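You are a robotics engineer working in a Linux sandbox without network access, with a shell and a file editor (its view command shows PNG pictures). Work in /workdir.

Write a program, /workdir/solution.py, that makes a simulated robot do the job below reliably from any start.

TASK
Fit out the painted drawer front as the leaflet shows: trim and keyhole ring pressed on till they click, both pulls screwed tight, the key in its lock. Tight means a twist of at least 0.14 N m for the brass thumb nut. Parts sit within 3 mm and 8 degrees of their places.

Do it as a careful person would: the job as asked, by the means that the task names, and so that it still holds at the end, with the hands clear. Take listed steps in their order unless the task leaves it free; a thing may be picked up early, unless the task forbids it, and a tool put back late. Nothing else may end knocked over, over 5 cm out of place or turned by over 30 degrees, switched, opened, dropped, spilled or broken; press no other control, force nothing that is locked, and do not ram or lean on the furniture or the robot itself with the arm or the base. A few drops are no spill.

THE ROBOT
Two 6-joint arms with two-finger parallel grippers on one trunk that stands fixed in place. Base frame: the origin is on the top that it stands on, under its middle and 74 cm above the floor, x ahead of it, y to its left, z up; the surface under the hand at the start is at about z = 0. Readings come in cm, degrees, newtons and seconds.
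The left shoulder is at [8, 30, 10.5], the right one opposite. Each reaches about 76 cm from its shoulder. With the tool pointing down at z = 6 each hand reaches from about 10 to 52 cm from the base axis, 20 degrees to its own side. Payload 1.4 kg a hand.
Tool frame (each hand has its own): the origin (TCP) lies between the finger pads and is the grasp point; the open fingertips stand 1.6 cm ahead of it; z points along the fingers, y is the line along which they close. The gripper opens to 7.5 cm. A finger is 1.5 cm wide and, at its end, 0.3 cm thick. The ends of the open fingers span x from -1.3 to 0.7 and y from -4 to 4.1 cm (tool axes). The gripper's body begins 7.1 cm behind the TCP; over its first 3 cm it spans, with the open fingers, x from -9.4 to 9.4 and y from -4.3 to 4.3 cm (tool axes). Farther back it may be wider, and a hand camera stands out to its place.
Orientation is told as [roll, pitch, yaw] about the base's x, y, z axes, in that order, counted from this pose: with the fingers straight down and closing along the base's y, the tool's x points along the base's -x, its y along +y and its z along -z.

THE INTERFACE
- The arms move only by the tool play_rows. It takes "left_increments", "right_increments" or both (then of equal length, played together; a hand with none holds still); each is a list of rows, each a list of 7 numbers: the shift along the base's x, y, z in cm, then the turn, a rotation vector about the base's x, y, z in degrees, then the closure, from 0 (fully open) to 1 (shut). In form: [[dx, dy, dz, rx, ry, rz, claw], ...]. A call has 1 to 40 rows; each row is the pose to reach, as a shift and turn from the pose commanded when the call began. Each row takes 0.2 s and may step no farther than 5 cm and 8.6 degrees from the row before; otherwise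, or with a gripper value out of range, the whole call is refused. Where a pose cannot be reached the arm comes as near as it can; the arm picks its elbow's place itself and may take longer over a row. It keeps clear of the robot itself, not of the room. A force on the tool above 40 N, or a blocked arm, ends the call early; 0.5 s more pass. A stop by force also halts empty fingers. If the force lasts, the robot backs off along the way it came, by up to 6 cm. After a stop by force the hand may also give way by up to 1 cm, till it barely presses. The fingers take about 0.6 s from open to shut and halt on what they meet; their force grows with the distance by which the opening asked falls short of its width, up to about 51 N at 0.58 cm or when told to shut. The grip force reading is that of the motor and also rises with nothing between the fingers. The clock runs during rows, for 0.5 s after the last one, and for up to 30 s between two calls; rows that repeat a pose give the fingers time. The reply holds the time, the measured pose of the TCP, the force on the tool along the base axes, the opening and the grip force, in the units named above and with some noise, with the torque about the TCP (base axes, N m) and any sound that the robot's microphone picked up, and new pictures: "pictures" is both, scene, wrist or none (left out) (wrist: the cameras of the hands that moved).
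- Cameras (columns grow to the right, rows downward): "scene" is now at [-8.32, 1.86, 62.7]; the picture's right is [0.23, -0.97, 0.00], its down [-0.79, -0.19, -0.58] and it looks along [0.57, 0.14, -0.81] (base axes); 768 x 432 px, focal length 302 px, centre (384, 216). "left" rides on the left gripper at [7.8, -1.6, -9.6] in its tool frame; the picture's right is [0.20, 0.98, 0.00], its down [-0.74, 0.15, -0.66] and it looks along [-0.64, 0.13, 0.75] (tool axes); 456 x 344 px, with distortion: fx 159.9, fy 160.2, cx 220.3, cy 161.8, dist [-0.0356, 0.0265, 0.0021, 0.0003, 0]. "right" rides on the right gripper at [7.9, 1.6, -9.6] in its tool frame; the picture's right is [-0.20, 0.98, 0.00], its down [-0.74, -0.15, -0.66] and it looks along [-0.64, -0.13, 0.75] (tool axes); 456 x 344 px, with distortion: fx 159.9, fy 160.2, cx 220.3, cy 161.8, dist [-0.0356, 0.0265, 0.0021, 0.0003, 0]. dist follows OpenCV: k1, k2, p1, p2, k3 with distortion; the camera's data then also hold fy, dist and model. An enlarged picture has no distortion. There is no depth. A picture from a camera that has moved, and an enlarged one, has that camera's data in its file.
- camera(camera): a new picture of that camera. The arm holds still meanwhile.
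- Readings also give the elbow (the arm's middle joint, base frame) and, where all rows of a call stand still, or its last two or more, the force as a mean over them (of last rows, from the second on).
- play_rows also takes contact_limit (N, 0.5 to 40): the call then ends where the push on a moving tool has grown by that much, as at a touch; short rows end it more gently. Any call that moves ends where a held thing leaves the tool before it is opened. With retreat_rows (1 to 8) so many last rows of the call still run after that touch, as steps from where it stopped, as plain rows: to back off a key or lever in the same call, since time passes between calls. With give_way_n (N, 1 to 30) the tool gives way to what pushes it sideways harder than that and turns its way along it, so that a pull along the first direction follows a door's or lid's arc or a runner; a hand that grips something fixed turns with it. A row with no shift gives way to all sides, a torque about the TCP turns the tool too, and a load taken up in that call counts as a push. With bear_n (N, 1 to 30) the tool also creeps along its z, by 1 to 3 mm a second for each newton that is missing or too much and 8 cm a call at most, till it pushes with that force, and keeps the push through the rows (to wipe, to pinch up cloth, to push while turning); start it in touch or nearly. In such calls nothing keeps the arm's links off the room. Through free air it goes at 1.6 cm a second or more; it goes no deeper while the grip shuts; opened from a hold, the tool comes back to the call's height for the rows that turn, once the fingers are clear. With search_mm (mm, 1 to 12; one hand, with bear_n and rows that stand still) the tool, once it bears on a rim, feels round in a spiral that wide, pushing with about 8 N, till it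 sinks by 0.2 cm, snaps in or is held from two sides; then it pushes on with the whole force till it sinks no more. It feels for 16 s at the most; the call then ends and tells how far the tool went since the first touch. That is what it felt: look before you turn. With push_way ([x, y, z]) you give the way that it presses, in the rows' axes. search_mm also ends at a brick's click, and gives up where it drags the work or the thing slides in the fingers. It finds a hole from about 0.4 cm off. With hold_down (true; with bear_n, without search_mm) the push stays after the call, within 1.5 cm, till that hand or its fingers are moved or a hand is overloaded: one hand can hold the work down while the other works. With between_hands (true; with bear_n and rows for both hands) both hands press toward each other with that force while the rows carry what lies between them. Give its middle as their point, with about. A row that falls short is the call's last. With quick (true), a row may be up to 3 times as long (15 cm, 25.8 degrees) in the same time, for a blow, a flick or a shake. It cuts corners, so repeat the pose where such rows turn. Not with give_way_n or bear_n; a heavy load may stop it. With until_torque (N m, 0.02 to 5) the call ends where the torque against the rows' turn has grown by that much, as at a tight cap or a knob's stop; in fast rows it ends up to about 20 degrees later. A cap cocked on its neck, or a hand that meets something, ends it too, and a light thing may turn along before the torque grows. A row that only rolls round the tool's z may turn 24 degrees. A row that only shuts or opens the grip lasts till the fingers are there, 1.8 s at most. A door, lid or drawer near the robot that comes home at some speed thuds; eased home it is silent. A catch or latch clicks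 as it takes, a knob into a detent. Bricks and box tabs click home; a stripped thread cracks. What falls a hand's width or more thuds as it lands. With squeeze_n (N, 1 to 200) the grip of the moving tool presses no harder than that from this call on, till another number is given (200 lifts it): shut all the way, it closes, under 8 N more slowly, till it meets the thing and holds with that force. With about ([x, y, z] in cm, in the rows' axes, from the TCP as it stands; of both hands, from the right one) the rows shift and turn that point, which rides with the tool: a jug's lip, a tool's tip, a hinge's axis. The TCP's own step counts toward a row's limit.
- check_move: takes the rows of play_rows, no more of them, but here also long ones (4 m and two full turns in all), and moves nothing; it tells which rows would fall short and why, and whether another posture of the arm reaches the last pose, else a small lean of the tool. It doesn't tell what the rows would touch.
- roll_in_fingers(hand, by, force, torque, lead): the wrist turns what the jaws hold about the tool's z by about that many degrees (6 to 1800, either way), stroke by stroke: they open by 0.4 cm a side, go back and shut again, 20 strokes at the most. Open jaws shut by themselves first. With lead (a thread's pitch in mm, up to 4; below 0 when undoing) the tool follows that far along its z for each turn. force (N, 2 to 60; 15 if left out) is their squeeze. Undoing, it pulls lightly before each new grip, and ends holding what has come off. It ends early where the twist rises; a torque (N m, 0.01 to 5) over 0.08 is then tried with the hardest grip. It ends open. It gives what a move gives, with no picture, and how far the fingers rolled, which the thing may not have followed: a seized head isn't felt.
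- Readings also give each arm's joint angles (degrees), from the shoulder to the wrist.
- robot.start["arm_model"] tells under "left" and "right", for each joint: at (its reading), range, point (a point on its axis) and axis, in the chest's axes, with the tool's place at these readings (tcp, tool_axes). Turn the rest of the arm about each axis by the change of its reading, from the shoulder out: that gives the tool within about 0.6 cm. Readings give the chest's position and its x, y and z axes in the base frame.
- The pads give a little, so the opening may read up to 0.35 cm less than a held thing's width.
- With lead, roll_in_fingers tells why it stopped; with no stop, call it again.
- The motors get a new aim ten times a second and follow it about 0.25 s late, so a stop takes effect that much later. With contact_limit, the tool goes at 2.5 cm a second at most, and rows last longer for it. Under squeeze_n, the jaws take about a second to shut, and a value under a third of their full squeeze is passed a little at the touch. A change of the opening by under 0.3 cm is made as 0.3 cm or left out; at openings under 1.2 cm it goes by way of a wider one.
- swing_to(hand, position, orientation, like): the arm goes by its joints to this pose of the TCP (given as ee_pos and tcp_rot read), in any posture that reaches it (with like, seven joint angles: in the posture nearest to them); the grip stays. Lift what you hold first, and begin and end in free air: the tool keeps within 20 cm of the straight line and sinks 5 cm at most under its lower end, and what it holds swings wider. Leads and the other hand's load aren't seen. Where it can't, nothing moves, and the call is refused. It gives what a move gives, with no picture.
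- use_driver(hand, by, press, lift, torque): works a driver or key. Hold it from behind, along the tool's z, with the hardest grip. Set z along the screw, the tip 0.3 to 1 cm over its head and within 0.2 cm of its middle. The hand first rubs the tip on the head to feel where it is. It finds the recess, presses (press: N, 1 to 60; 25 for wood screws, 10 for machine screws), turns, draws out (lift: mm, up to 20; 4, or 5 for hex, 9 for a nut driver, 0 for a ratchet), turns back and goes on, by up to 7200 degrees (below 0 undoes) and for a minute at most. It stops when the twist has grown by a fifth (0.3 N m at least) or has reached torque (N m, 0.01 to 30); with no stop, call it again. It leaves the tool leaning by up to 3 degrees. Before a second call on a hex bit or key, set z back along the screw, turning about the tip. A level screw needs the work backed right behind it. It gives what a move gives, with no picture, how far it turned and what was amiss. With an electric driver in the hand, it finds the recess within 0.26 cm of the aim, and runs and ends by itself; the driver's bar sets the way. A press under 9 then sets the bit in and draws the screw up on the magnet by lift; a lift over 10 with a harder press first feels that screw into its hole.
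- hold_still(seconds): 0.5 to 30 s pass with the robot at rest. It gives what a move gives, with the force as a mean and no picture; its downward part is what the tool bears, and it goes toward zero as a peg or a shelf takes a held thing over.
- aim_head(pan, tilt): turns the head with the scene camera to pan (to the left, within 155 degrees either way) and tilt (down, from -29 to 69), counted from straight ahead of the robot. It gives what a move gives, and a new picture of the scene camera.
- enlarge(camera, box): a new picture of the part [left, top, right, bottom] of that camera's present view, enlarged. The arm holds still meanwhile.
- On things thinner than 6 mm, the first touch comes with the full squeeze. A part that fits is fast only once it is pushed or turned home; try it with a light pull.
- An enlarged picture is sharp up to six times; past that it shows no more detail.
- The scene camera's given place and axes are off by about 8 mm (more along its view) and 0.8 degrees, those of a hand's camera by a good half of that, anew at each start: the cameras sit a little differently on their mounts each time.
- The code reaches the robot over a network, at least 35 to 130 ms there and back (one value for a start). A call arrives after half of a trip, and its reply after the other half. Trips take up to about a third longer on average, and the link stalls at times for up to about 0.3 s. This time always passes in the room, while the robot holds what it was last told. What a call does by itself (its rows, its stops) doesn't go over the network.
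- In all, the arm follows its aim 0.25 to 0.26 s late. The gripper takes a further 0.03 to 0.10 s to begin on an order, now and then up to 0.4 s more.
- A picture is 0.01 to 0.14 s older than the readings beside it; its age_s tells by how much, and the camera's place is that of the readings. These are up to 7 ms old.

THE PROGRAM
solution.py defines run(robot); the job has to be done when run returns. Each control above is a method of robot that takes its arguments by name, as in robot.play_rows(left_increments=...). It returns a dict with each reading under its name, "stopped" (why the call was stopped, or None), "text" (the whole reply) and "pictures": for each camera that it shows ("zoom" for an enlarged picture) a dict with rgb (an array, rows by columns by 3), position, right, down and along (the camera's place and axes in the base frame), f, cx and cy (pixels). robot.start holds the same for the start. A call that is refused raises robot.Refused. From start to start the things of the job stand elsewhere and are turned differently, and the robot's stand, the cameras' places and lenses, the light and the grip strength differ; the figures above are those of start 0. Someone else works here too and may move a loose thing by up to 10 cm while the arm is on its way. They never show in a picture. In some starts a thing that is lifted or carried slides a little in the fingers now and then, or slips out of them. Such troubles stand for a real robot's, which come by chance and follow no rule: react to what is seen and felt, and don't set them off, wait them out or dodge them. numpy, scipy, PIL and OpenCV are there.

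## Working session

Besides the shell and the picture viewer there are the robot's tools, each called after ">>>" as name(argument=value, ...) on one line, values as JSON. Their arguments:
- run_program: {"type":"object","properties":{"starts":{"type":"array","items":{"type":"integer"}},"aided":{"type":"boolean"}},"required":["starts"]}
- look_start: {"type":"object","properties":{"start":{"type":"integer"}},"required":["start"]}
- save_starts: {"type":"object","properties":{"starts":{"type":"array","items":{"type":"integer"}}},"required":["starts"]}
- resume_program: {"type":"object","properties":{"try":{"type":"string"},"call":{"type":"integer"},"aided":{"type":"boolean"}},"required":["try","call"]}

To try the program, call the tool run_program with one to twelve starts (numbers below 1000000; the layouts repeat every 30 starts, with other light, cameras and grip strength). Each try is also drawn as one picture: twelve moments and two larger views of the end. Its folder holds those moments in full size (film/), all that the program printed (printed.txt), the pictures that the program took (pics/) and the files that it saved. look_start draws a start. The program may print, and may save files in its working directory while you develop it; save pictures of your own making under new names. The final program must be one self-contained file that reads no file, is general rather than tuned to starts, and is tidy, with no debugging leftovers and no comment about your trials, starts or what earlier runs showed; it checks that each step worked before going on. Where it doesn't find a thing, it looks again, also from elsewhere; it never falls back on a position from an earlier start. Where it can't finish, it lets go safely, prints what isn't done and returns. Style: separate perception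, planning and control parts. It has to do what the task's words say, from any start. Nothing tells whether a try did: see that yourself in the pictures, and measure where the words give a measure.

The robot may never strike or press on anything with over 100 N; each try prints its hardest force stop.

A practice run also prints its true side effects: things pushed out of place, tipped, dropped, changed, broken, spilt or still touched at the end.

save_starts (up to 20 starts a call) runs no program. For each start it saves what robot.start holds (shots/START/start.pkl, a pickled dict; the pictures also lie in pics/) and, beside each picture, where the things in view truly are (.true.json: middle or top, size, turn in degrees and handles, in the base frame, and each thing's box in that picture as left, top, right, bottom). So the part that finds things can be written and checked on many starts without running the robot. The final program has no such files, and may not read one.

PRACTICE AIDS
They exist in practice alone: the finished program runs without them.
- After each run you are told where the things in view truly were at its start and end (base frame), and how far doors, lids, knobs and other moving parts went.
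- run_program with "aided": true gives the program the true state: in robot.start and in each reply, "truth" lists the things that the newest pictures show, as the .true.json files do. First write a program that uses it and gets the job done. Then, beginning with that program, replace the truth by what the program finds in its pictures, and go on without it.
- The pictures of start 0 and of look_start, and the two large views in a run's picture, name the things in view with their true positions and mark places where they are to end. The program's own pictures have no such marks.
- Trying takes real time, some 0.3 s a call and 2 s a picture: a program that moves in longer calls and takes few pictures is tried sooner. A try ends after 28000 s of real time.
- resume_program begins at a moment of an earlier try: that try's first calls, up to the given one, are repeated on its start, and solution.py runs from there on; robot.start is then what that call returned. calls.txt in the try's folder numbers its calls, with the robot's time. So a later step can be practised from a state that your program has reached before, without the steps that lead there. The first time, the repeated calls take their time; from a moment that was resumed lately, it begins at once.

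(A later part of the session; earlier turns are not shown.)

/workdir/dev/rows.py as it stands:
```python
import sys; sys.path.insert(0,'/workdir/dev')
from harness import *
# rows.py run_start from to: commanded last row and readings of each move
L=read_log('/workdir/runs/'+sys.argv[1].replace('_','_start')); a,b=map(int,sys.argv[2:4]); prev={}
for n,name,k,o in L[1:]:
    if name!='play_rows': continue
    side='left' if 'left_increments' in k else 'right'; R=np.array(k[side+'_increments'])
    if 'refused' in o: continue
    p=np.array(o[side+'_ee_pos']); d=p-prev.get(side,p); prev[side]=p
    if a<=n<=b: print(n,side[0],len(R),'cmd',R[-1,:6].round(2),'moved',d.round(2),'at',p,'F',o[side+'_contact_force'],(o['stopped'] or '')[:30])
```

>>> run_program(starts=[0,5,4,6,10,3], aided=true)

```text
start 0: the program ran to its end; ended at 473 s after 469 calls; force stops 0; side effects: none; picture: runs/024_start0/film.png
truly, at the start (base frame, cm): brass back plate middle [22.0, 36.5, 2.9], turned -90.0 degrees; brass bail pull middle [28.1, 35.5, 2.2], turned -90.0 degrees; brass back plate middle [22.0, -32.5, 2.9], turned -90.0 degrees; brass bail pull middle [28.1, -31.5, 2.2], turned -90.0 degrees; drawer key middle [49.5, -36.5, 4.3], turned -90.0 degrees; long moulding middle [43.8, 2.0, 2.1], turned -90.0 degrees; short moulding middle [40.0, 31.0, 2.1], turned -90.0 degrees; left carved leaf middle [35.6, 39.8, 2.0], turned 154.0 degrees; corner rosette middle [42.9, 25.6, 2.1], turned 111.0 degrees; corner rosette middle [49.3, 33.5, 2.1], turned -90.0 degrees; brass thumb nut middle [44.5, 35.5, 2.6], turned 90.0 degrees; brass thumb nut middle [27.9, 46.6, 1.1], turned 173.0 degrees; long moulding middle [48.6, 2.0, 2.1], turned -90.0 degrees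; short moulding middle [14.6, -20.5, 0.7], turned -170.0 degrees; right carved leaf middle [38.1, -38.1, 2.0], turned -33.0 degrees; corner rosette middle [44.0, -24.0, 2.1], turned 53.0 degrees
truly, at the end (base frame, cm): brass back plate middle [22.0, 36.5, 2.9], turned -90.0 degrees; brass bail pull middle [28.1, 35.5, 2.2], turned -90.0 degrees; brass back plate middle [22.0, -32.5, 2.9], turned -90.0 degrees; brass bail pull middle [28.1, -31.5, 2.2], turned -90.0 degrees; drawer key middle [29.5, 1.9, 5.1], turned 87.0 degrees; long moulding middle [43.8, 2.0, 2.1], turned -90.0 degrees; short moulding middle [40.0, 31.0, 2.1], turned -90.0 degrees; left carved leaf middle [35.6, 39.8, 2.0], turned 154.0 degrees; corner rosette middle [42.9, 25.6, 2.1], turned 111.0 degrees; corner rosette middle [49.3, 33.5, 2.1], turned -90.0 degrees; brass thumb nut middle [44.5, 35.5, 2.6], turned 90.0 degrees; brass thumb nut middle [27.9, 46.6, 1.1], turned 173.0 degrees; long moulding middle [48.6, 2.0, 2.1], turned -90.0 degrees; short moulding middle [14.6, -20.5, 0.7], turned -170.0 degrees; right carved leaf middle [38.1, -38.1, 2.0], turned -33.0 degrees; corner rosette middle [44.0, -24.0, 2.1], turned 53.0 degrees
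left: 
setbacks 0 t 473 calls 469 cpu 26 rss 205

start 5: the program ran to its end; ended at 520 s after 546 calls; force stops 0; side effects: none; picture: runs/024_start5/film.png
truly, at the start (base frame, cm): brass back plate middle [22.0, 16.5, 2.9], turned -90.0 degrees; brass bail pull middle [28.1, 15.5, 2.2], turned -90.0 degrees; brass back plate middle [22.0, -52.5, 2.9], turned -90.0 degrees; brass bail pull middle [28.1, -51.5, 2.2], turned -90.0 degrees; drawer key middle [49.5, -56.5, 4.3], turned -90.0 degrees; long moulding middle [43.8, -18.0, 2.1], turned -90.0 degrees; short moulding middle [40.0, 11.0, 2.1], turned -90.0 degrees; left carved leaf middle [37.3, 20.5, 2.0], turned -90.0 degrees; corner rosette middle [48.5, 7.0, 2.1], turned -90.0 degrees; corner rosette middle [49.3, 13.5, 2.1], turned -90.0 degrees; brass thumb nut middle [54.1, 26.6, 1.1], turned -164.0 degrees; brass thumb nut middle [29.8, 25.4, 1.2], turned 51.0 degrees; long moulding middle [48.6, -18.0, 2.1], turned -90.0 degrees; short moulding middle [15.4, -54.7, 1.4], turned 146.0 degrees; right carved leaf middle [37.8, -58.4, 2.0], turned 29.0 degrees; corner rosette middle [48.5, -43.0, 2.1], turned -90.0 degrees
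truly, at the end (base frame, cm): brass back plate middle [22.0, 16.5, 2.9], turned -90.0 degrees; brass bail pull middle [28.1, 15.5, 2.2], turned -90.0 degrees; brass back plate middle [22.0, -52.5, 2.9], turned -90.0 degrees; brass bail pull middle [28.1, -51.5, 2.2], turned -90.0 degrees; drawer key middle [29.6, -18.1, 5.1], turned 90.0 degrees; long moulding middle [43.8, -18.0, 2.1], turned -90.0 degrees; short moulding middle [40.0, 11.0, 2.1], turned -90.0 degrees; left carved leaf middle [37.3, 20.6, 2.0], turned -90.0 degrees; corner rosette middle [48.5, 7.0, 2.1], turned -90.0 degrees; corner rosette middle [49.3, 13.5, 2.1], turned -90.0 degrees; brass thumb nut middle [54.1, 26.6, 1.1], turned -164.0 degrees; brass thumb nut middle [29.8, 25.4, 1.2], turned 51.0 degrees; long moulding middle [48.6, -18.0, 2.1], turned -90.0 degrees; short moulding middle [15.3, -54.7, 1.4], turned 147.0 degrees; right carved leaf middle [37.8, -58.3, 2.0], turned 29.0 degrees; corner rosette middle [48.5, -43.0, 2.1], turned -90.0 degrees
left: 
setbacks 0 t 520 calls 546 cpu 36 rss 219

start 4: the program ran to its end; ended at 559 s after 549 calls; force stops 0; side effects: none; picture: runs/024_start4/film.png
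truly, at the start (base frame, cm): brass back plate middle [22.0, 56.5, 2.9], turned -90.0 degrees; brass bail pull middle [28.1, 55.5, 2.2], turned -90.0 degrees; brass back plate middle [22.0, -12.5, 2.9], turned -90.0 degrees; brass bail pull middle [28.1, -11.5, 2.2], turned -90.0 degrees; drawer key middle [49.5, -16.5, 4.3], turned -90.0 degrees; long moulding middle [43.8, 22.0, 2.1], turned -90.0 degrees; short moulding middle [40.0, 51.0, 2.1], turned -90.0 degrees; left carved leaf middle [37.3, 60.5, 2.0], turned -90.0 degrees; corner rosette middle [48.5, 47.0, 2.1], turned -90.0 degrees; corner rosette middle [49.3, 53.5, 2.1], turned -90.0 degrees; brass thumb nut middle [44.5, 55.5, 2.6], turned 90.0 degrees; brass thumb nut middle [46.8, 67.0, 0.9], turned -121.0 degrees; long moulding middle [48.6, 22.0, 2.1], turned -90.0 degrees; short moulding middle [40.0, -7.0, 2.1], turned -90.0 degrees; right carved leaf middle [36.0, -15.3, 2.0], turned 103.0 degrees; corner rosette middle [49.5, -2.6, 2.1], turned -157.0 degrees
truly, at the end (base frame, cm): brass back plate middle [22.0, 56.5, 2.9], turned -90.0 degrees; brass bail pull middle [28.1, 55.5, 2.2], turned -90.0 degrees; brass back plate middle [22.0, -12.5, 2.9], turned -90.0 degrees; brass bail pull middle [28.1, -11.5, 2.2], turned -90.0 degrees; drawer key middle [29.5, 22.2, 5.1], turned -90.0 degrees; long moulding middle [43.8, 22.0, 2.1], turned -90.0 degrees; short moulding middle [40.0, 51.0, 2.1], turned -90.0 degrees; left carved leaf middle [37.3, 60.6, 2.0], turned -90.0 degrees; corner rosette middle [48.5, 47.0, 2.1], turned -90.0 degrees; corner rosette middle [49.3, 53.5, 2.1], turned -90.0 degrees; brass thumb nut middle [44.5, 55.5, 2.6], turned 90.0 degrees; brass thumb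 nut middle [46.8, 67.0, 0.9], turned -121.0 degrees; long moulding middle [48.6, 22.0, 2.1], turned -90.0 degrees; short moulding middle [40.0, -7.0, 2.1], turned -90.0 degrees; right carved leaf middle [35.9, -15.3, 2.0], turned 103.0 degrees; corner rosette middle [49.5, -2.6, 2.1], turned -157.0 degrees
left: 
setbacks 0 t 558 calls 549 cpu 38 rss 212

start 6: the program ran to its end; ended at 492 s after 518 calls; force stops 0; side effects: none; picture: runs/024_start6/film.png
truly, at the start (base frame, cm): brass back plate middle [22.0, 56.5, 2.9], turned -90.0 degrees; brass bail pull middle [28.1, 55.5, 2.2], turned -90.0 degrees; brass back plate middle [22.0, -12.5, 2.9], turned -90.0 degrees; brass bail pull middle [28.1, -11.5, 2.2], turned -90.0 degrees; drawer key middle [49.5, -16.5, 4.3], turned -90.0 degrees; long moulding middle [43.8, 22.0, 2.1], turned -90.0 degrees; short moulding middle [40.0, 51.0, 2.1], turned -90.0 degrees; left carved leaf middle [37.3, 60.5, 2.0], turned -90.0 degrees; corner rosette middle [48.5, 47.0, 2.1], turned -90.0 degrees; corner rosette middle [49.3, 53.5, 2.1], turned -90.0 degrees; brass thumb nut middle [49.1, 65.2, 1.2], turned 153.0 degrees; brass thumb nut middle [41.1, 46.7, 2.6], turned 164.0 degrees; long moulding middle [48.6, 22.0, 2.1], turned -90.0 degrees; short moulding middle [40.0, -7.0, 2.1], turned -90.0 degrees; right carved leaf middle [37.3, -16.5, 2.0], turned -90.0 degrees; corner rosette middle [43.8, -2.4, 2.1], turned -42.0 degrees
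truly, at the end (base frame, cm): brass back plate middle [22.0, 56.5, 2.9], turned -90.0 degrees; brass bail pull middle [28.1, 55.5, 2.2], turned -90.0 degrees; brass back plate middle [22.0, -12.5, 2.9], turned -90.0 degrees; brass bail pull middle [28.1, -11.5, 2.2], turned -90.0 degrees; drawer key middle [29.7, 22.2, 5.1], turned -91.0 degrees; long moulding middle [43.8, 22.0, 2.1], turned -90.0 degrees; short moulding middle [40.0, 51.0, 2.1], turned -90.0 degrees; left carved leaf middle [37.3, 60.5, 2.0], turned -90.0 degrees; corner rosette middle [48.5, 47.0, 2.1], turned -90.0 degrees; corner rosette middle [49.3, 53.5, 2.1], turned -90.0 degrees; brass thumb nut middle [49.1, 65.2, 1.2], turned 153.0 degrees; brass thumb nut middle [41.1, 46.7, 2.6], turned 164.0 degrees; long moulding middle [48.6, 22.0, 2.1], turned -90.0 degrees; short moulding middle [40.0, -7.0, 2.1], turned -90.0 degrees; right carved leaf middle [37.3, -16.5, 2.0], turned -90.0 degrees; corner rosette middle [43.8, -2.4, 2.1], turned -42.0 degrees
left: 
setbacks 0 t 492 calls 518 cpu 35 rss 216

start 10: the program ran to its end; ended at 569 s after 574 calls; force stops 0; side effects: none; picture: runs/024_start10/film.png
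truly, at the start (base frame, cm): brass back plate middle [17.0, 46.5, 2.9], turned -90.0 degrees; brass bail pull middle [23.1, 45.5, 2.2], turned -90.0 degrees; brass back plate middle [17.0, -22.5, 2.9], turned -90.0 degrees; brass bail pull middle [23.1, -21.5, 2.2], turned -90.0 degrees; drawer key middle [44.5, -26.5, 4.3], turned -90.0 degrees; long moulding middle [38.8, 12.0, 2.1], turned -90.0 degrees; short moulding middle [35.0, 41.0, 2.1], turned -90.0 degrees; left carved leaf middle [32.3, 50.5, 2.0], turned -90.0 degrees; corner rosette middle [43.5, 37.0, 2.1], turned -90.0 degrees; corner rosette middle [45.4, 45.0, 2.1], turned 175.0 degrees; brass thumb nut middle [46.5, 55.4, 1.1], turned 169.0 degrees; brass thumb nut middle [39.1, 46.8, 2.6], turned 57.0 degrees; long moulding middle [43.6, 12.0, 2.1], turned -90.0 degrees; short moulding middle [32.9, -16.3, 2.1], turned 103.0 degrees; right carved leaf middle [32.3, -26.5, 2.0], turned -90.0 degrees; corner rosette middle [43.5, -13.0, 2.1], turned -90.0 degrees
truly, at the end (base frame, cm): brass back plate middle [17.0, 46.5, 2.9], turned -90.0 degrees; brass bail pull middle [23.1, 45.5, 2.2], turned -90.0 degrees; brass back plate middle [17.0, -22.5, 2.9], turned -90.0 degrees; brass bail pull middle [23.1, -21.5, 2.2], turned -90.0 degrees; drawer key middle [24.5, 11.9, 5.1], turned 90.0 degrees; long moulding middle [38.8, 12.0, 2.1], turned -90.0 degrees; short moulding middle [35.0, 41.0, 2.1], turned -90.0 degrees; left carved leaf middle [32.3, 50.5, 2.0], turned -90.0 degrees; corner rosette middle [43.5, 37.0, 2.1], turned -90.0 degrees; corner rosette middle [45.4, 45.0, 2.1], turned 175.0 degrees; brass thumb nut middle [46.5, 55.4, 1.1], turned 169.0 degrees; brass thumb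 nut middle [39.1, 46.8, 2.6], turned 57.0 degrees; long moulding middle [43.6, 12.0, 2.1], turned -90.0 degrees; short moulding middle [32.9, -16.3, 2.1], turned 103.0 degrees; right carved leaf middle [32.3, -26.5, 2.0], turned -90.0 degrees; corner rosette middle [43.5, -13.0, 2.1], turned -90.0 degrees
left: 
setbacks 0 t 569 calls 574 cpu 33 rss 233

start 3: the program ran to its end; ended at 522 s after 517 calls; force stops 0; side effects: none; picture: runs/024_start3/film.png
truly, at the start (base frame, cm): brass back plate middle [22.0, 46.5, 2.9], turned -90.0 degrees; brass bail pull middle [28.1, 45.5, 2.2], turned -90.0 degrees; brass back plate middle [22.0, -22.5, 2.9], turned -90.0 degrees; brass bail pull middle [28.1, -21.5, 2.2], turned -90.0 degrees; drawer key middle [49.5, -26.5, 4.3], turned -90.0 degrees; long moulding middle [43.8, 12.0, 2.1], turned -90.0 degrees; short moulding middle [40.0, 41.0, 2.1], turned -90.0 degrees; left carved leaf middle [37.3, 50.5, 2.0], turned -90.0 degrees; corner rosette middle [47.6, 36.5, 2.1], turned -162.0 degrees; corner rosette middle [41.5, 36.3, 2.1], turned 171.0 degrees; brass thumb nut middle [38.0, 44.6, 2.6], turned -82.0 degrees; brass thumb nut middle [44.3, 55.2, 1.2], turned -101.0 degrees; long moulding middle [48.6, 12.0, 2.1], turned -90.0 degrees; short moulding middle [40.0, -17.0, 2.1], turned -90.0 degrees; right carved leaf middle [38.1, -24.6, 2.0], turned 75.0 degrees; corner rosette middle [50.6, -13.6, 2.1], turned -74.0 degrees
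truly, at the end (base frame, cm): brass back plate middle [22.0, 46.5, 2.9], turned -90.0 degrees; brass bail pull middle [28.1, 45.5, 2.2], turned -90.0 degrees; brass back plate middle [22.0, -22.5, 2.9], turned -90.0 degrees; brass bail pull middle [28.1, -21.5, 2.2], turned -90.0 degrees; drawer key middle [29.5, 11.9, 5.1], turned -90.0 degrees; long moulding middle [43.8, 12.0, 2.1], turned -90.0 degrees; short moulding middle [40.0, 41.0, 2.1], turned -90.0 degrees; left carved leaf middle [37.3, 50.6, 2.0], turned -90.0 degrees; corner rosette middle [47.6, 36.5, 2.1], turned -162.0 degrees; corner rosette middle [41.5, 36.3, 2.1], turned 171.0 degrees; brass thumb nut middle [38.0, 44.6, 2.6], turned -82.0 degrees; brass thumb nut middle [44.3, 55.2, 1.2], turned -101.0 degrees; long moulding middle [48.6, 12.0, 2.1], turned -90.0 degrees; short moulding middle [40.0, -17.0, 2.1], turned -90.0 degrees; right carved leaf middle [38.1, -24.6, 2.0], turned 75.0 degrees; corner rosette middle [50.6, -13.6, 2.1], turned -74.0 degrees
left: 
setbacks 0 t 522 calls 517 cpu 30 rss 220
```

```bash
cd /workdir; for s in 0 5 4 6 10 3; do echo "== $s"; grep -E "TRIAL" runs/024_start$s/trace.txt | awk '{$2="";$3="";$4="";print}' | sed -E 's/\[ +/[/g; s/ +/ /g; s/ \]/]/g; s/([^0-9])0\.([0-9])/\1.\2/g' | awk '{ if ($2=="keyh") { sub(/first \[[^]]*\]/,""); sub(/first \[[^]]*\]/,""); sub(/slip.*/,"") } print }' | cut -c1-170; done
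```

```text
== 0
46 keyh d .55 aim [.13 0.] touch [.11 -.09 .77]  strokes 13 end [.47 .13 .78]  OUT 
73 keyh d .95 aim [-.1 .09] touch [-.16 .03 .72]  strokes 13 end [-.11 .06 .78]  OUT 
100 keyh d .55 aim [.01 -.13] touch [.02 -.2 .75]  strokes 13 end [.4 .05 .8]  OUT 
121 keyh d .95 aim [.08 .1] touch [.1 .02 .7]  strokes 13 end [.18 .16 .77]  OUT 
141 keyh d .55 aim [-.13 -.02] touch [-.07 -.02 .75]  strokes 9 end [-.01 -.04 .13]  IN 
167 keyh d .95 aim [.11 -.07] touch [.11 -.1 .73]  strokes 13 end [.19 -0. .78]  OUT 
190 keyh d .55 aim [-.05 .19] touch [-.1 .17 .75]  strokes 9 end [.07 -.01 .47]  IN 
217 keyh d .95 aim [-.09 -.17] touch [-.08 -.31 .75]  strokes 13 end [-.02 -.28 .79]  OUT 
282 key d .55 aim [.3 0.] touch [.21 .02 2.15] first [.22 -.03 2.18] strokes 13 end [.41 -.19 2.15] first [.42 -.26 2.19] OUT slip [-0. -0. -0.]
306 key d .95 aim [-.22 .2] touch [-.33 .19 2.13] first [-.32 .13 2.17] strokes 13 end [-.15 .27 2.15] first [-.13 .21 2.19] OUT slip [-0. 0. 0.]
320 key d .55 aim [.03 -.3] touch [-.02 -.19 2.07] first [0. -.24 2.11] strokes 3 end [-.05 -.22 1.19] first [-.03 -.27 1.22] IN slip [-0. 0. -0.]
350 key d .95 aim [.18 .24] touch [.22 .15 2.14] first [.23 .1 2.15] strokes 13 end [.17 .22 2.14] first [.18 .16 2.19] OUT slip [-0. 0. -0.]
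367 key d .55 aim [-.3 -.05] touch [-.35 -.08 2.1] first [-.34 -.15 2.15] strokes 6 end [-.07 -.29 1.79] first [-.04 -.24 1.82] OUT slip [-0. 1. 0.]
394 key d .95 aim [.25 -.16] touch [.21 -.06 2.1] first [.22 -.12 2.13] strokes 13 end [.3 -.08 2.15] first [.32 -.14 2.19] OUT slip [-0. 0. -0.]
427 key d .55 aim [-.12 .43] touch [-.22 .5 2.19] first [-.21 .44 2.22] strokes 13 end [-.1 .1 2.15] first [-.07 .04 2.18] OUT slip [-0. 0. -0.]
444 key d .95 aim [-.21 -.4] touch [-.18 -.14 1.01] first [-.17 -.19 1.05] strokes 0 end [-.09 -.21 1.03] first [-.07 -.25 1.05] IN slip [0. 0. 0.]
== 5
108 keyh d .55 aim [.13 0.] touch [.16 -.04 .81]  strokes 13 end [.03 -.21 .88]  OUT 
131 keyh d .95 aim [-.1 .09] touch [.06 -.09 .14]  strokes 0 end [.05 -.05 .11]  IN 
161 keyh d .55 aim [.01 -.13] touch [.1 -.16 .82]  strokes 13 end [-.06 -.57 .82]  OUT 
192 keyh d .95 aim [.08 .1] touch [.15 .07 .77]  strokes 8 end [.05 -.03 .3]  IN 
210 keyh d .55 aim [-.13 -.02] touch [-.14 -.09 .76]  strokes 7 end [.01 -.06 .77]  OUT 
237 keyh d .95 aim [.11 -.07] touch [.15 -.13 .78]  strokes 13 end [.57 .1 .81]  OUT 
270 keyh d .55 aim [-.05 .19] touch [-.09 .12 .81]  strokes 13 end [.45 -.06 .82]  OUT 
303 keyh d .95 aim [-.09 -.17] touch [-.1 -.24 .79]  strokes 13 end [.36 -.24 .82]  OUT 
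364 key d .55 aim [.3 0.] touch [.24 -.05 2.03] first [.25 -.08 1.96] strokes 11 end [.01 .01 1.33] first [0. -.03 1.23] IN slip [0. -0. -0.]
393 key d .95 aim [-.22 .2] touch [-.3 .12 2.] first [-.3 .1 1.96] strokes 13 end [.17 .21 2.] first [.17 .14 1.97] OUT slip [0. -1. -0.]
409 key d .55 aim [.03 -.3] touch [-.02 -.41 2.03] first [-.03 -.44 1.99] strokes 2 end [-.07 -.05 1.59] first [-.07 -.06 1.51] IN slip [-0. -0. 0.]
438 key d .95 aim [.18 .24] touch [.11 .17 1.99] first [.11 .15 1.95] strokes 13 end [.45 .29 2.03] first [.45 .19 1.98] OUT slip [-0. -1. 0.]
453 key d .55 aim [-.3 -.05] touch [-.41 -.16 1.98] first [-.41 -.18 1.95] strokes 4 end [.05 .03 1.49] first [.04 .01 1.42] IN slip [-0. 0. -0.]
479 key d .95 aim [.25 -.16] touch [.23 -.26 1.97] first [.23 -.27 1.94] strokes 13 end [.52 .24 2.03] first [.53 .18 1.98] OUT slip [-0. -0. 0.]
509 key d .55 aim [-.12 .43] touch [-.23 .41 1.98] first [-.23 .37 1.95] strokes 13 end [.06 -.04 1.75] first [.05 -.11 1.67] IN slip [-0. -0. -0.]
524 key d .95 aim [-.21 -.4] touch [-.29 -.46 1.98] first [-.28 -.47 1.95] strokes 7 end [-.06 -.07 .95] first [-.07 -.08 .86] IN slip [0. -0. -0.]
== 4
85 keyh d .55 aim [.13 0.] touch [.16 -.04 .78]  strokes 13 end [.01 .02 .16]  IN 
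108 keyh d .95 aim [-.1 .09] touch [.03 .01 .71]  strokes 13 end [-.17 .25 .81]  OUT 
135 keyh d .55 aim [.01 -.13] touch [.07 -.19 .76]  strokes 13 end [-.09 .09 .81]  OUT 
165 keyh d .95 aim [.08 .1] touch [.11 .04 .75]  strokes 10 end [-.04 -.03 .14]  IN 
189 keyh d .55 aim [-.13 -.02] touch [-.14 -.06 .78]  strokes 13 end [-.23 .13 .82]  OUT 
217 keyh d .95 aim [.11 -.07] touch [.01 -.1 .73]  strokes 8 end [-.04 -.04 .18]  IN 
241 keyh d .55 aim [-.05 .19] touch [-.13 .2 .77]  strokes 13 end [-.28 .01 .85]  OUT 
280 keyh d .95 aim [-.09 -.17] touch [-.18 -.24 .79]  strokes 13 end [-.33 -.04 .87]  OUT 
341 key d .55 aim [.3 0.] touch [.32 .31 2.17] first [.33 .27 2.14] strokes 13 end [.19 .09 2.11] first [.2 .08 2.08] OUT slip [-0. 0. 0.]
377 key d .95 aim [-.22 .2] touch [-.31 .5 2.14] first [-.3 .46 2.09] strokes 13 end [-.06 .07 1.73] first [-.07 -.07 1.69] IN slip [0. -1. -0.]
391 key d .55 aim [.03 -.3] touch [.03 -.12 1.65] first [.04 -.1 1.62] strokes 0 end [.1 -.14 1.59] first [.1 -.23 1.55] IN slip [0. -1. -0.]
416 key d .95 aim [.18 .24] touch [.15 .35 2.12] first [.16 .33 2.09] strokes 12 end [.02 -.1 .56] first [.02 -.16 .54] IN slip [0. -0. 0.]
443 key d .55 aim [-.3 -.05] touch [-.32 .28 2.09] first [-.31 .27 2.05] strokes 13 end [-.43 -.06 2.13] first [-.42 -.04 2.08] OUT slip [-0. 0. 0.]
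463 key d .95 aim [.25 -.16] touch [.21 .28 2.16] first [.22 .26 2.12] strokes 9 end [.06 -.1 1.63] first [.07 -.18 1.57] IN slip [-0. -1. 0.]
491 key d .55 aim [-.12 .43] touch [-.25 .57 2.2] first [-.25 .55 2.16] strokes 11 end [-.06 -.04 1.77] first [-.07 -.19 1.72] OUT slip [0. -1. -0.]
509 key d .95 aim [-.21 -.4] touch [-.14 .06 2.06] first [-.13 .09 2.01] strokes 2 end [-.01 -.09 1.84] first [0. -.05 1.79] OUT slip [-0. 0. 0.]
== 6
72 keyh d .55 aim [.13 0.] touch [.16 .05 .73]  strokes 13 end [.51 -.16 .76]  OUT 
86 keyh d .95 aim [-.1 .09] touch [.03 -.04 .05]  strokes 0 end [.11 -.02 .11]  IN 
119 keyh d .55 aim [.01 -.13] touch [.02 -.18 .72]  strokes 13 end [.64 -.11 .77]  OUT 
140 keyh d .95 aim [.08 .1] touch [.75 -.11 .71]  strokes 13 end [1.72 .71 .69]  OUT 
162 keyh d .55 aim [-.13 -.02] touch [.28 -.22 .73]  strokes 5 end [.12 -.05 .11]  IN 
183 keyh d .95 aim [.11 -.07] touch [.83 -.4 .71]  strokes 13 end [1.65 .2 .76]  OUT 
200 keyh d .55 aim [-.05 .19] touch [.03 .14 .7]  strokes 3 end [-.15 -.02 .15]  IN 
229 keyh d .95 aim [-.09 -.17] touch [.69 -.48 .71]  strokes 13 end [1.23 -.12 .78]  OUT 
295 key d .55 aim [.3 0.] touch [.42 .01 2.02] first [.42 .12 2.08] strokes 13 end [.24 .52 2.06] first [.23 .52 2.11] OUT slip [0. -1. -0.]
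334 key d .95 aim [-.22 .2] touch [-.14 .26 1.99] first [-.15 .33 2.02] strokes 13 end [.05 .31 2.05] first [.05 .48 2.1] OUT slip [-0. 1. 0.]
349 key d .55 aim [.03 -.3] touch [.15 -.17 1.92] first [.14 -.11 1.96] strokes 4 end [0. .04 1.87] first [-.01 .1 1.9] OUT slip [-0. -0. 0.]
379 key d .95 aim [.18 .24] touch [.19 .43 1.94] first [.19 .49 1.99] strokes 13 end [.21 .39 2.06] first [.21 .54 2.09] OUT slip [-0. 1. -0.]
404 key d .55 aim [-.3 -.05] touch [-.3 .03 2.03] first [-.3 .18 2.07] strokes 11 end [-.12 .03 2.35] first [-.12 .16 2.39] OUT slip [0. -0. -0.]
443 key d .95 aim [.25 -.16] touch [.43 .04 1.96] first [.43 .16 2.] strokes 10 end [.07 -.01 1.38] first [.06 -.01 1.41] IN slip [0. -1. -0.]
467 key d .55 aim [-.12 .43] touch [-.02 .42 1.93] first [-.03 .41 2.03] strokes 13 end [.21 .42 2.04] first [.22 .57 2.09] OUT slip [-0. 2. 0.]
481 key d .95 aim [-.21 -.4] touch [.05 -.19 1.6] first [.04 -.11 1.64] strokes 0 end [-.06 .01 1.69] first [-.08 -0. 1.71] IN slip [0. -1. -0.]
== 10
92 keyh d .55 aim [.13 0.] touch [.17 -.15 .76]  strokes 13 end [.25 .26 .78]  OUT 
119 keyh d .95 aim [-.1 .09] touch [-.15 -.02 .68]  strokes 13 end [-.15 .03 .79]  OUT 
149 keyh d .55 aim [.01 -.13] touch [-.1 -.22 .73]  strokes 13 end [-.21 -.04 .79]  OUT 
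179 keyh d .95 aim [.08 .1] touch [.08 .03 .71]  strokes 13 end [.12 .17 .78]  OUT 
212 keyh d .55 aim [-.13 -.02] touch [-.15 -.09 .72]  strokes 13 end [-.16 .04 .79]  OUT 
239 keyh d .95 aim [.11 -.07] touch [.09 -.13 .74]  strokes 13 end [.16 -.01 .76]  OUT 
260 keyh d .55 aim [-.05 .19] touch [-.05 .08 .75]  strokes 13 end [.11 .42 .77]  OUT 
287 keyh d .95 aim [-.09 -.17] touch [-.13 -.25 .7]  strokes 13 end [-.1 -.13 .78]  OUT 
346 key d .55 aim [.3 0.] touch [.23 .04 2.12] first [.25 -.02 2.11] strokes 13 end [.2 -.19 2.1] first [.22 -.27 2.09] OUT slip [-0. 0. -0.]
370 key d .95 aim [-.22 .2] touch [-.29 .35 2.13] first [-.28 .3 2.12] strokes 13 end [-.24 .23 2.12] first [-.23 .17 2.09] OUT slip [0. 0. 0.]
391 key d .55 aim [.03 -.3] touch [.1 -.21 2.11] first [.11 -.26 2.09] strokes 4 end [-.04 -.1 1.57] first [-.03 -.17 1.55] IN slip [0. -0. -0.]
415 key d .95 aim [.18 .24] touch [.16 .3 2.16] first [.18 .24 2.14] strokes 13 end [-.25 .22 2.13] first [-.23 .17 2.1] OUT slip [-0. 0. 0.]
436 key d .55 aim [-.3 -.05] touch [-.32 -.02 2.21] first [-.3 -.08 2.19] strokes 4 end [-.09 -.3 1.86] first [-.06 -.25 1.85] OUT slip [-0. 1. 0.]
463 key d .95 aim [.25 -.16] touch [.12 .01 2.12] first [.13 -.05 2.11] strokes 13 end [.36 -.03 2.1] first [.37 -.09 2.09] OUT slip [0. 0. 0.]
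501 key d .55 aim [-.12 .43] touch [-.21 .5 2.24] first [-.2 .43 2.21] strokes 12 end [-.05 -.08 1.18] first [-.04 -.12 1.15] IN slip [-0. 0. -0.]
528 key d .95 aim [-.21 -.4] touch [-.28 -.36 2.14] first [-.27 -.41 2.12] strokes 10 end [-.07 -.17 .99] first [-.05 -.22 .97] IN slip [0. 0. -0.]
== 3
62 keyh d .55 aim [.13 0.] touch [.22 -.02 .79]  strokes 13 end [.23 .41 .77]  OUT 
76 keyh d .95 aim [-.1 .09] touch [-0. -.02 .1]  strokes 0 end [-.04 .02 .12]  IN 
95 keyh d .55 aim [.01 -.13] touch [.09 -.24 .76]  strokes 11 end [-.02 .01 .13]  IN 
116 keyh d .95 aim [.08 .1] touch [.17 .01 .74]  strokes 13 end [-.09 .05 .78]  OUT 
140 keyh d .55 aim [-.13 -.02] touch [-.1 -.01 .75]  strokes 13 end [-.19 .39 .77]  OUT 
161 keyh d .95 aim [.11 -.07] touch [.24 -.15 .7]  strokes 13 end [.15 -.03 .76]  OUT 
191 keyh d .55 aim [-.05 .19] touch [-.04 .18 .78]  strokes 13 end [.01 .3 .77]  OUT 
212 keyh d .95 aim [-.09 -.17] touch [.03 -.22 .74]  strokes 13 end [-.06 .05 .8]  OUT 
285 key d .55 aim [.3 0.] touch [.35 .11 2.02] first [.36 .1 2.05] strokes 9 end [.05 -.15 1.7] first [.07 -.15 1.72] IN slip [-0. -0. 0.]
321 key d .95 aim [-.22 .2] touch [-.32 .36 2.05] first [-.3 .37 2.03] strokes 13 end [-.19 .33 2.09] first [-.17 .36 2.08] OUT slip [-0. 0. 0.]
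344 key d .55 aim [.03 -.3] touch [0. -.17 2.04] first [.04 -.16 2.04] strokes 3 end [-.05 -.05 1.59] first [-.03 -.03 1.64] IN slip [0. -0. -0.]
380 key d .95 aim [.18 .24] touch [.17 .25 2.03] first [.19 .24 2.03] strokes 13 end [-.02 -.1 1.63] first [-0. -.16 1.61] IN slip [0. -1. -0.]
400 key d .55 aim [-.3 -.05] touch [-.3 0. 2.06] first [-.28 -.02 2.07] strokes 9 end [-.08 -.15 2.07] first [-.06 -.17 2.09] OUT slip [0. 0. -0.]
427 key d .95 aim [.25 -.16] touch [.28 -.17 2.03] first [.29 -.16 2.02] strokes 13 end [.06 -.05 .91] first [.07 -.14 .9] IN slip [-0. -1. 0.]
463 key d .55 aim [-.12 .43] touch [-.08 .49 2.05] first [-.06 .47 2.06] strokes 13 end [0. -.04 2.] first [.04 -.01 1.98] OUT slip [-0. 1. 0.]
484 key d .95 aim [-.21 -.4] touch [-.17 -.34 2.03] first [-.16 -.35 2.02] strokes 7 end [.05 -.16 1.73] first [.07 -.15 1.79] IN slip [-0. -0. 0.]
```

```bash
cd /workdir && for s in 0 10 6; do echo "== $s"; grep -E "PATH" runs/024_start$s/trace.txt | awk '{$2="";$3="";$4="";print}' | sed -n '1,4p;9,10p' | cut -c1-200; done; python3 dev/rows.py 024_10 76 91 | cut -c1-150
```

```text
== 0
46    -2,-9,0 0,-1,0 -17,-19,1 6,0,-1 -14,-16,2 7,0,0 -13,-6,3 9,-6,0 7,-1,3 -41,-44,3 33,17,4 12,-2,2 33,11,-1 37,10,5
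73    -6,-6,0 9,10,2 -11,-10,-2 6,4,-2 -9,-8,-2 5,5,-2 3,2,-1 -14,-15,0 7,5,1 -16,-17,-1 7,5,0 -15,-15,0 6,-2,-1 0,-6,1
100    1,-7,0 8,3,4 -12,-24,0 9,-5,0 -9,-20,2 25,11,2 7,-10,2 13,-7,-3 23,5,4 -36,-43,2 41,25,1 19,6,3 30,5,1 42,15,6
121    2,-8,0 4,-5,0 -13,-23,1 12,2,1 -7,-13,1 15,3,-1 -9,-14,2 13,3,0 -1,-5,4 -7,-16,-2 13,7,1 -11,-19,3 19,10,-1 9,-1,1
282    -9,2,0 16,-12,-3 -11,6,-1 18,-18,0 -10,15,-1 11,-6,2 7,9,0 -18,7,4 25,-17,-3 -51,35,2 24,-22,1 -8,17,-1 14,-29,2 11,-29,-1
306    -11,-2,0 6,-6,-3 -22,9,0 6,-10,-1 -21,8,-3 7,-13,-1 -16,9,-2 0,-9,1 21,-3,-2 -14,13,1 48,-27,-3 -24,32,1 15,-6,-2 -3,6,-1
== 10
92    4,-15,0 5,-6,-1 -7,-27,0 8,-5,1 -8,-28,3 10,-4,1 -10,-20,7 13,-4,2 -6,-8,4 -2,-22,1 11,26,3 -5,-3,4 17,24,2 7,12,4
119    -6,-10,-2 -1,-3,2 -18,-24,1 1,-4,-1 -18,-18,1 1,-5,-2 -8,-6,3 -8,-19,-1 0,-3,4 -20,-31,0 1,-4,2 -23,-25,6 3,-6,3 -13,-22,7
149    -11,-9,0 -5,3,2 -24,-24,-1 -10,-7,0 -13,-4,5 -10,-7,1 -4,24,2 -14,-1,2 15,33,2 -32,-30,4 -13,-8,1 -22,5,6 -23,-6,3 -30,-12,6
179    0,-7,0 2,2,-1 -10,-18,-3 6,5,-1 -7,-16,0 4,5,-2 -10,-12,1 9,0,-2 2,-2,0 -7,-20,0 8,7,0 -12,-19,1 9,4,-3 -3,-10,1
346    -7,4,0 11,-6,0 -19,10,-1 11,-7,3 -7,6,1 -3,-1,4 22,-11,0 -17,8,2 25,-13,3 -40,47,3 20,-8,6 -11,36,3 -2,-14,8 -2,-18,1
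370    -7,15,0 14,5,-1 -12,19,0 11,7,1 13,8,-3 -19,21,3 30,-1,-2 -18,21,1 13,-4,5 -18,24,-1 8,5,6 17,9,-4 -33,24,9 -5,12,0
== 6
72    3,5,0 0,-3,1 6,14,0 -2,-4,0 47,-7,-1 33,-6,-2 27,-20,0 31,0,1 2,-53,-1 54,17,-3 5,-30,2 75,18,-1 6,-15,1 40,-22,-2
86    13,-13,-65
119    1,-5,0 5,5,3 2,-14,0 11,4,1 4,-11,2 73,13,-1 36,-2,0 22,-35,1 39,28,2 16,-44,0 40,42,2 24,-2,2 30,14,3 68,5,-1
140    67,-21,0 66,-20,0 64,-24,1 43,-4,2 22,-32,-1 45,32,-1 9,-71,0 88,13,-1 35,-15,1 37,-15,1 13,8,0 33,-125,0 94,80,-2 170,51,-8
295    12,1,0 -11,5,-2 20,-4,-7 -12,10,-6 19,-7,-4 -20,43,-3 3,10,8 19,17,-1 -19,26,8 32,-26,1 -29,39,4 19,-6,0 -16,48,3 -13,43,8
334    8,5,0 -14,9,2 52,11,-5 19,26,4 43,3,10 -5,21,7 23,-11,8 -7,-3,0 -13,-14,5 36,-20,-5 -9,-5,-1 82,-28,7 4,27,6 24,14,10
77 l 4 cmd [ 0.    0.   -0.92  0.    0.    0.  ] moved [ 0.03 -0.03 -0.39] at [24.1  10.35  6.14] F [0.3, 0.0, 6.9] 
78 l 2 cmd [-0.13  0.6   0.    0.    0.    0.  ] moved [0.02 0.12 0.02] at [24.12 10.47  6.16] F [0.2, -2.4, 5.7] 
79 l 3 cmd [-0.4  -0.79  0.    0.    0.    0.  ] moved [-0.16 -0.24  0.01] at [23.96 10.23  6.17] F [0.7, 1.0, 4.6] 
80 l 4 cmd [0.71 0.82 0.   0.   0.   0.  ] moved [0.21 0.28 0.  ] at [24.17 10.51  6.17] F [-0.1, -2.8, 5.5] 
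81 l 3 cmd [-0.84 -0.53  0.    0.    0.    0.  ] moved [-0.22 -0.27  0.03] at [23.95 10.24  6.2 ] F [0.7, 1.3, 6.4] 
82 l 4 cmd [1.11 0.52 0.   0.   0.   0.  ] moved [ 0.25  0.3  -0.04] at [24.2  10.54  6.16] F [-2.3, -0.8, 4.9] 
83 l 4 cmd [-1.15 -0.1   0.    0.    0.    0.  ] moved [-0.26 -0.18  0.09] at [23.94 10.36  6.25] F [3.1, -2.2, 5.7] 
84 l 5 cmd [ 1.51 -0.17  0.    0.    0.    0.  ] moved [ 0.31  0.18 -0.12] at [24.25 10.54  6.13] F [-2.3, -0.8, 4.1] 
85 l 4 cmd [-1.3   0.57  0.    0.    0.    0.  ] moved [-0.24 -0.01  0.08] at [24.01 10.53  6.21] F [1.6, -1.4, 4.8] 
86 l 6 cmd [ 0.75 -1.73  0.    0.    0.    0.  ] moved [ 0.03 -0.24 -0.13] at [24.04 10.29  6.08] F [-0.4, 1.8, 4.2] 
87 l 6 cmd [0.1  1.93 0.   0.   0.   0.  ] moved [0.19 0.59 0.07] at [24.23 10.88  6.15] F [0.4, -2.7, 5.7] 
88 l 6 cmd [-0.97 -1.58  0.    0.    0.    0.  ] moved [-0.28 -0.4   0.  ] at [23.95 10.48  6.15] F [0.6, 2.7, 4.1] 
89 l 6 cmd [1.66 0.79 0.   0.   0.   0.  ] moved [ 0.35  0.36 -0.07] at [24.3  10.84  6.08] F [-2.2, -0.1, 2.6] 
90 l 1 cmd [-0.81  0.13  0.    0.    0.    0.  ] moved [-0.13 -0.12  0.05] at [24.17 10.72  6.13] F [0.9, -1.4, 6.8] 
```

```bash
cd /workdir && for d in runs/02[0134]_start*; do awk '/ press /{p=1; c=($0~/clicked True/)} / plan /{p=0} /measure/&&p{s=$0; sub(/.*-> /,"",s); k=s; sub(/ \[.*/,"",k); q=s; sub(/.* q/,"",q); sub(/ .*/,"",q); print k"|"c"|"q; p=0}' $d/trace.txt; done | sort -t'|' -k1,2 -k3n | awk -F'|' '{k=$1" "$2; a[k]=a[k]" "substr($3,2)} END{for(k in a){n=split(a[k],v," "); printf "%s n=%d:",k,n; for(i=1;i<=n&&i<=14;i++) printf " %s",v[i]; print " median",v[int((n+1)/2)]}}' | sort
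```

```text
 294    341   534    HEARD None stopped in row 2 (right hand): the held thing left the tool; the commanded pose is now the measured one 1 n=0: median 
back plate 0 n=23: .22 .83 .86 .86 .86 .86 .87 .88 .88 .88 .88 .88 .88 .88 median .88
bail 0 n=34: .55 .56 .59 .59 .61 .61 .61 .62 .63 .64 .65 .66 .66 .66 median .67
key 0 n=40: .32 .50 .50 .50 .51 .52 .57 .58 .59 .59 .59 .60 .60 .60 median .64
keyhole ring 0 n=4: .86 .86 .94 .95 median .86
keyhole ring 1 n=26: .84 .88 .88 .89 .91 .91 .91 .91 .92 .92 .92 .92 .93 .93 median .93
left leaf 0 n=3: .93 .94 .94 median .94
left leaf 1 n=9: .88 .88 .89 .91 .92 .93 .93 .93 .96 median .92
long moulding 0 n=2: .85 .96 median .85
long moulding 1 n=22: .68 .68 .71 .71 .73 .75 .75 .76 .76 .77 .77 .83 .83 .86 median .77
right leaf 1 n=10: .83 .88 .91 .91 .91 .91 .92 .93 .94 .95 median .91
rosette 0 n=5: .69 .73 .76 .79 .91 median .76
rosette 1 n=43: .54 .64 .68 .69 .69 .70 .71 .74 .74 .75 .76 .77 .77 .78 median .89
short moulding 0 n=2: .84 .85 median .84
short moulding 1 n=28: .79 .82 .82 .83 .83 .84 .84 .85 .86 .86 .86 .86 .86 .87 median .87
```

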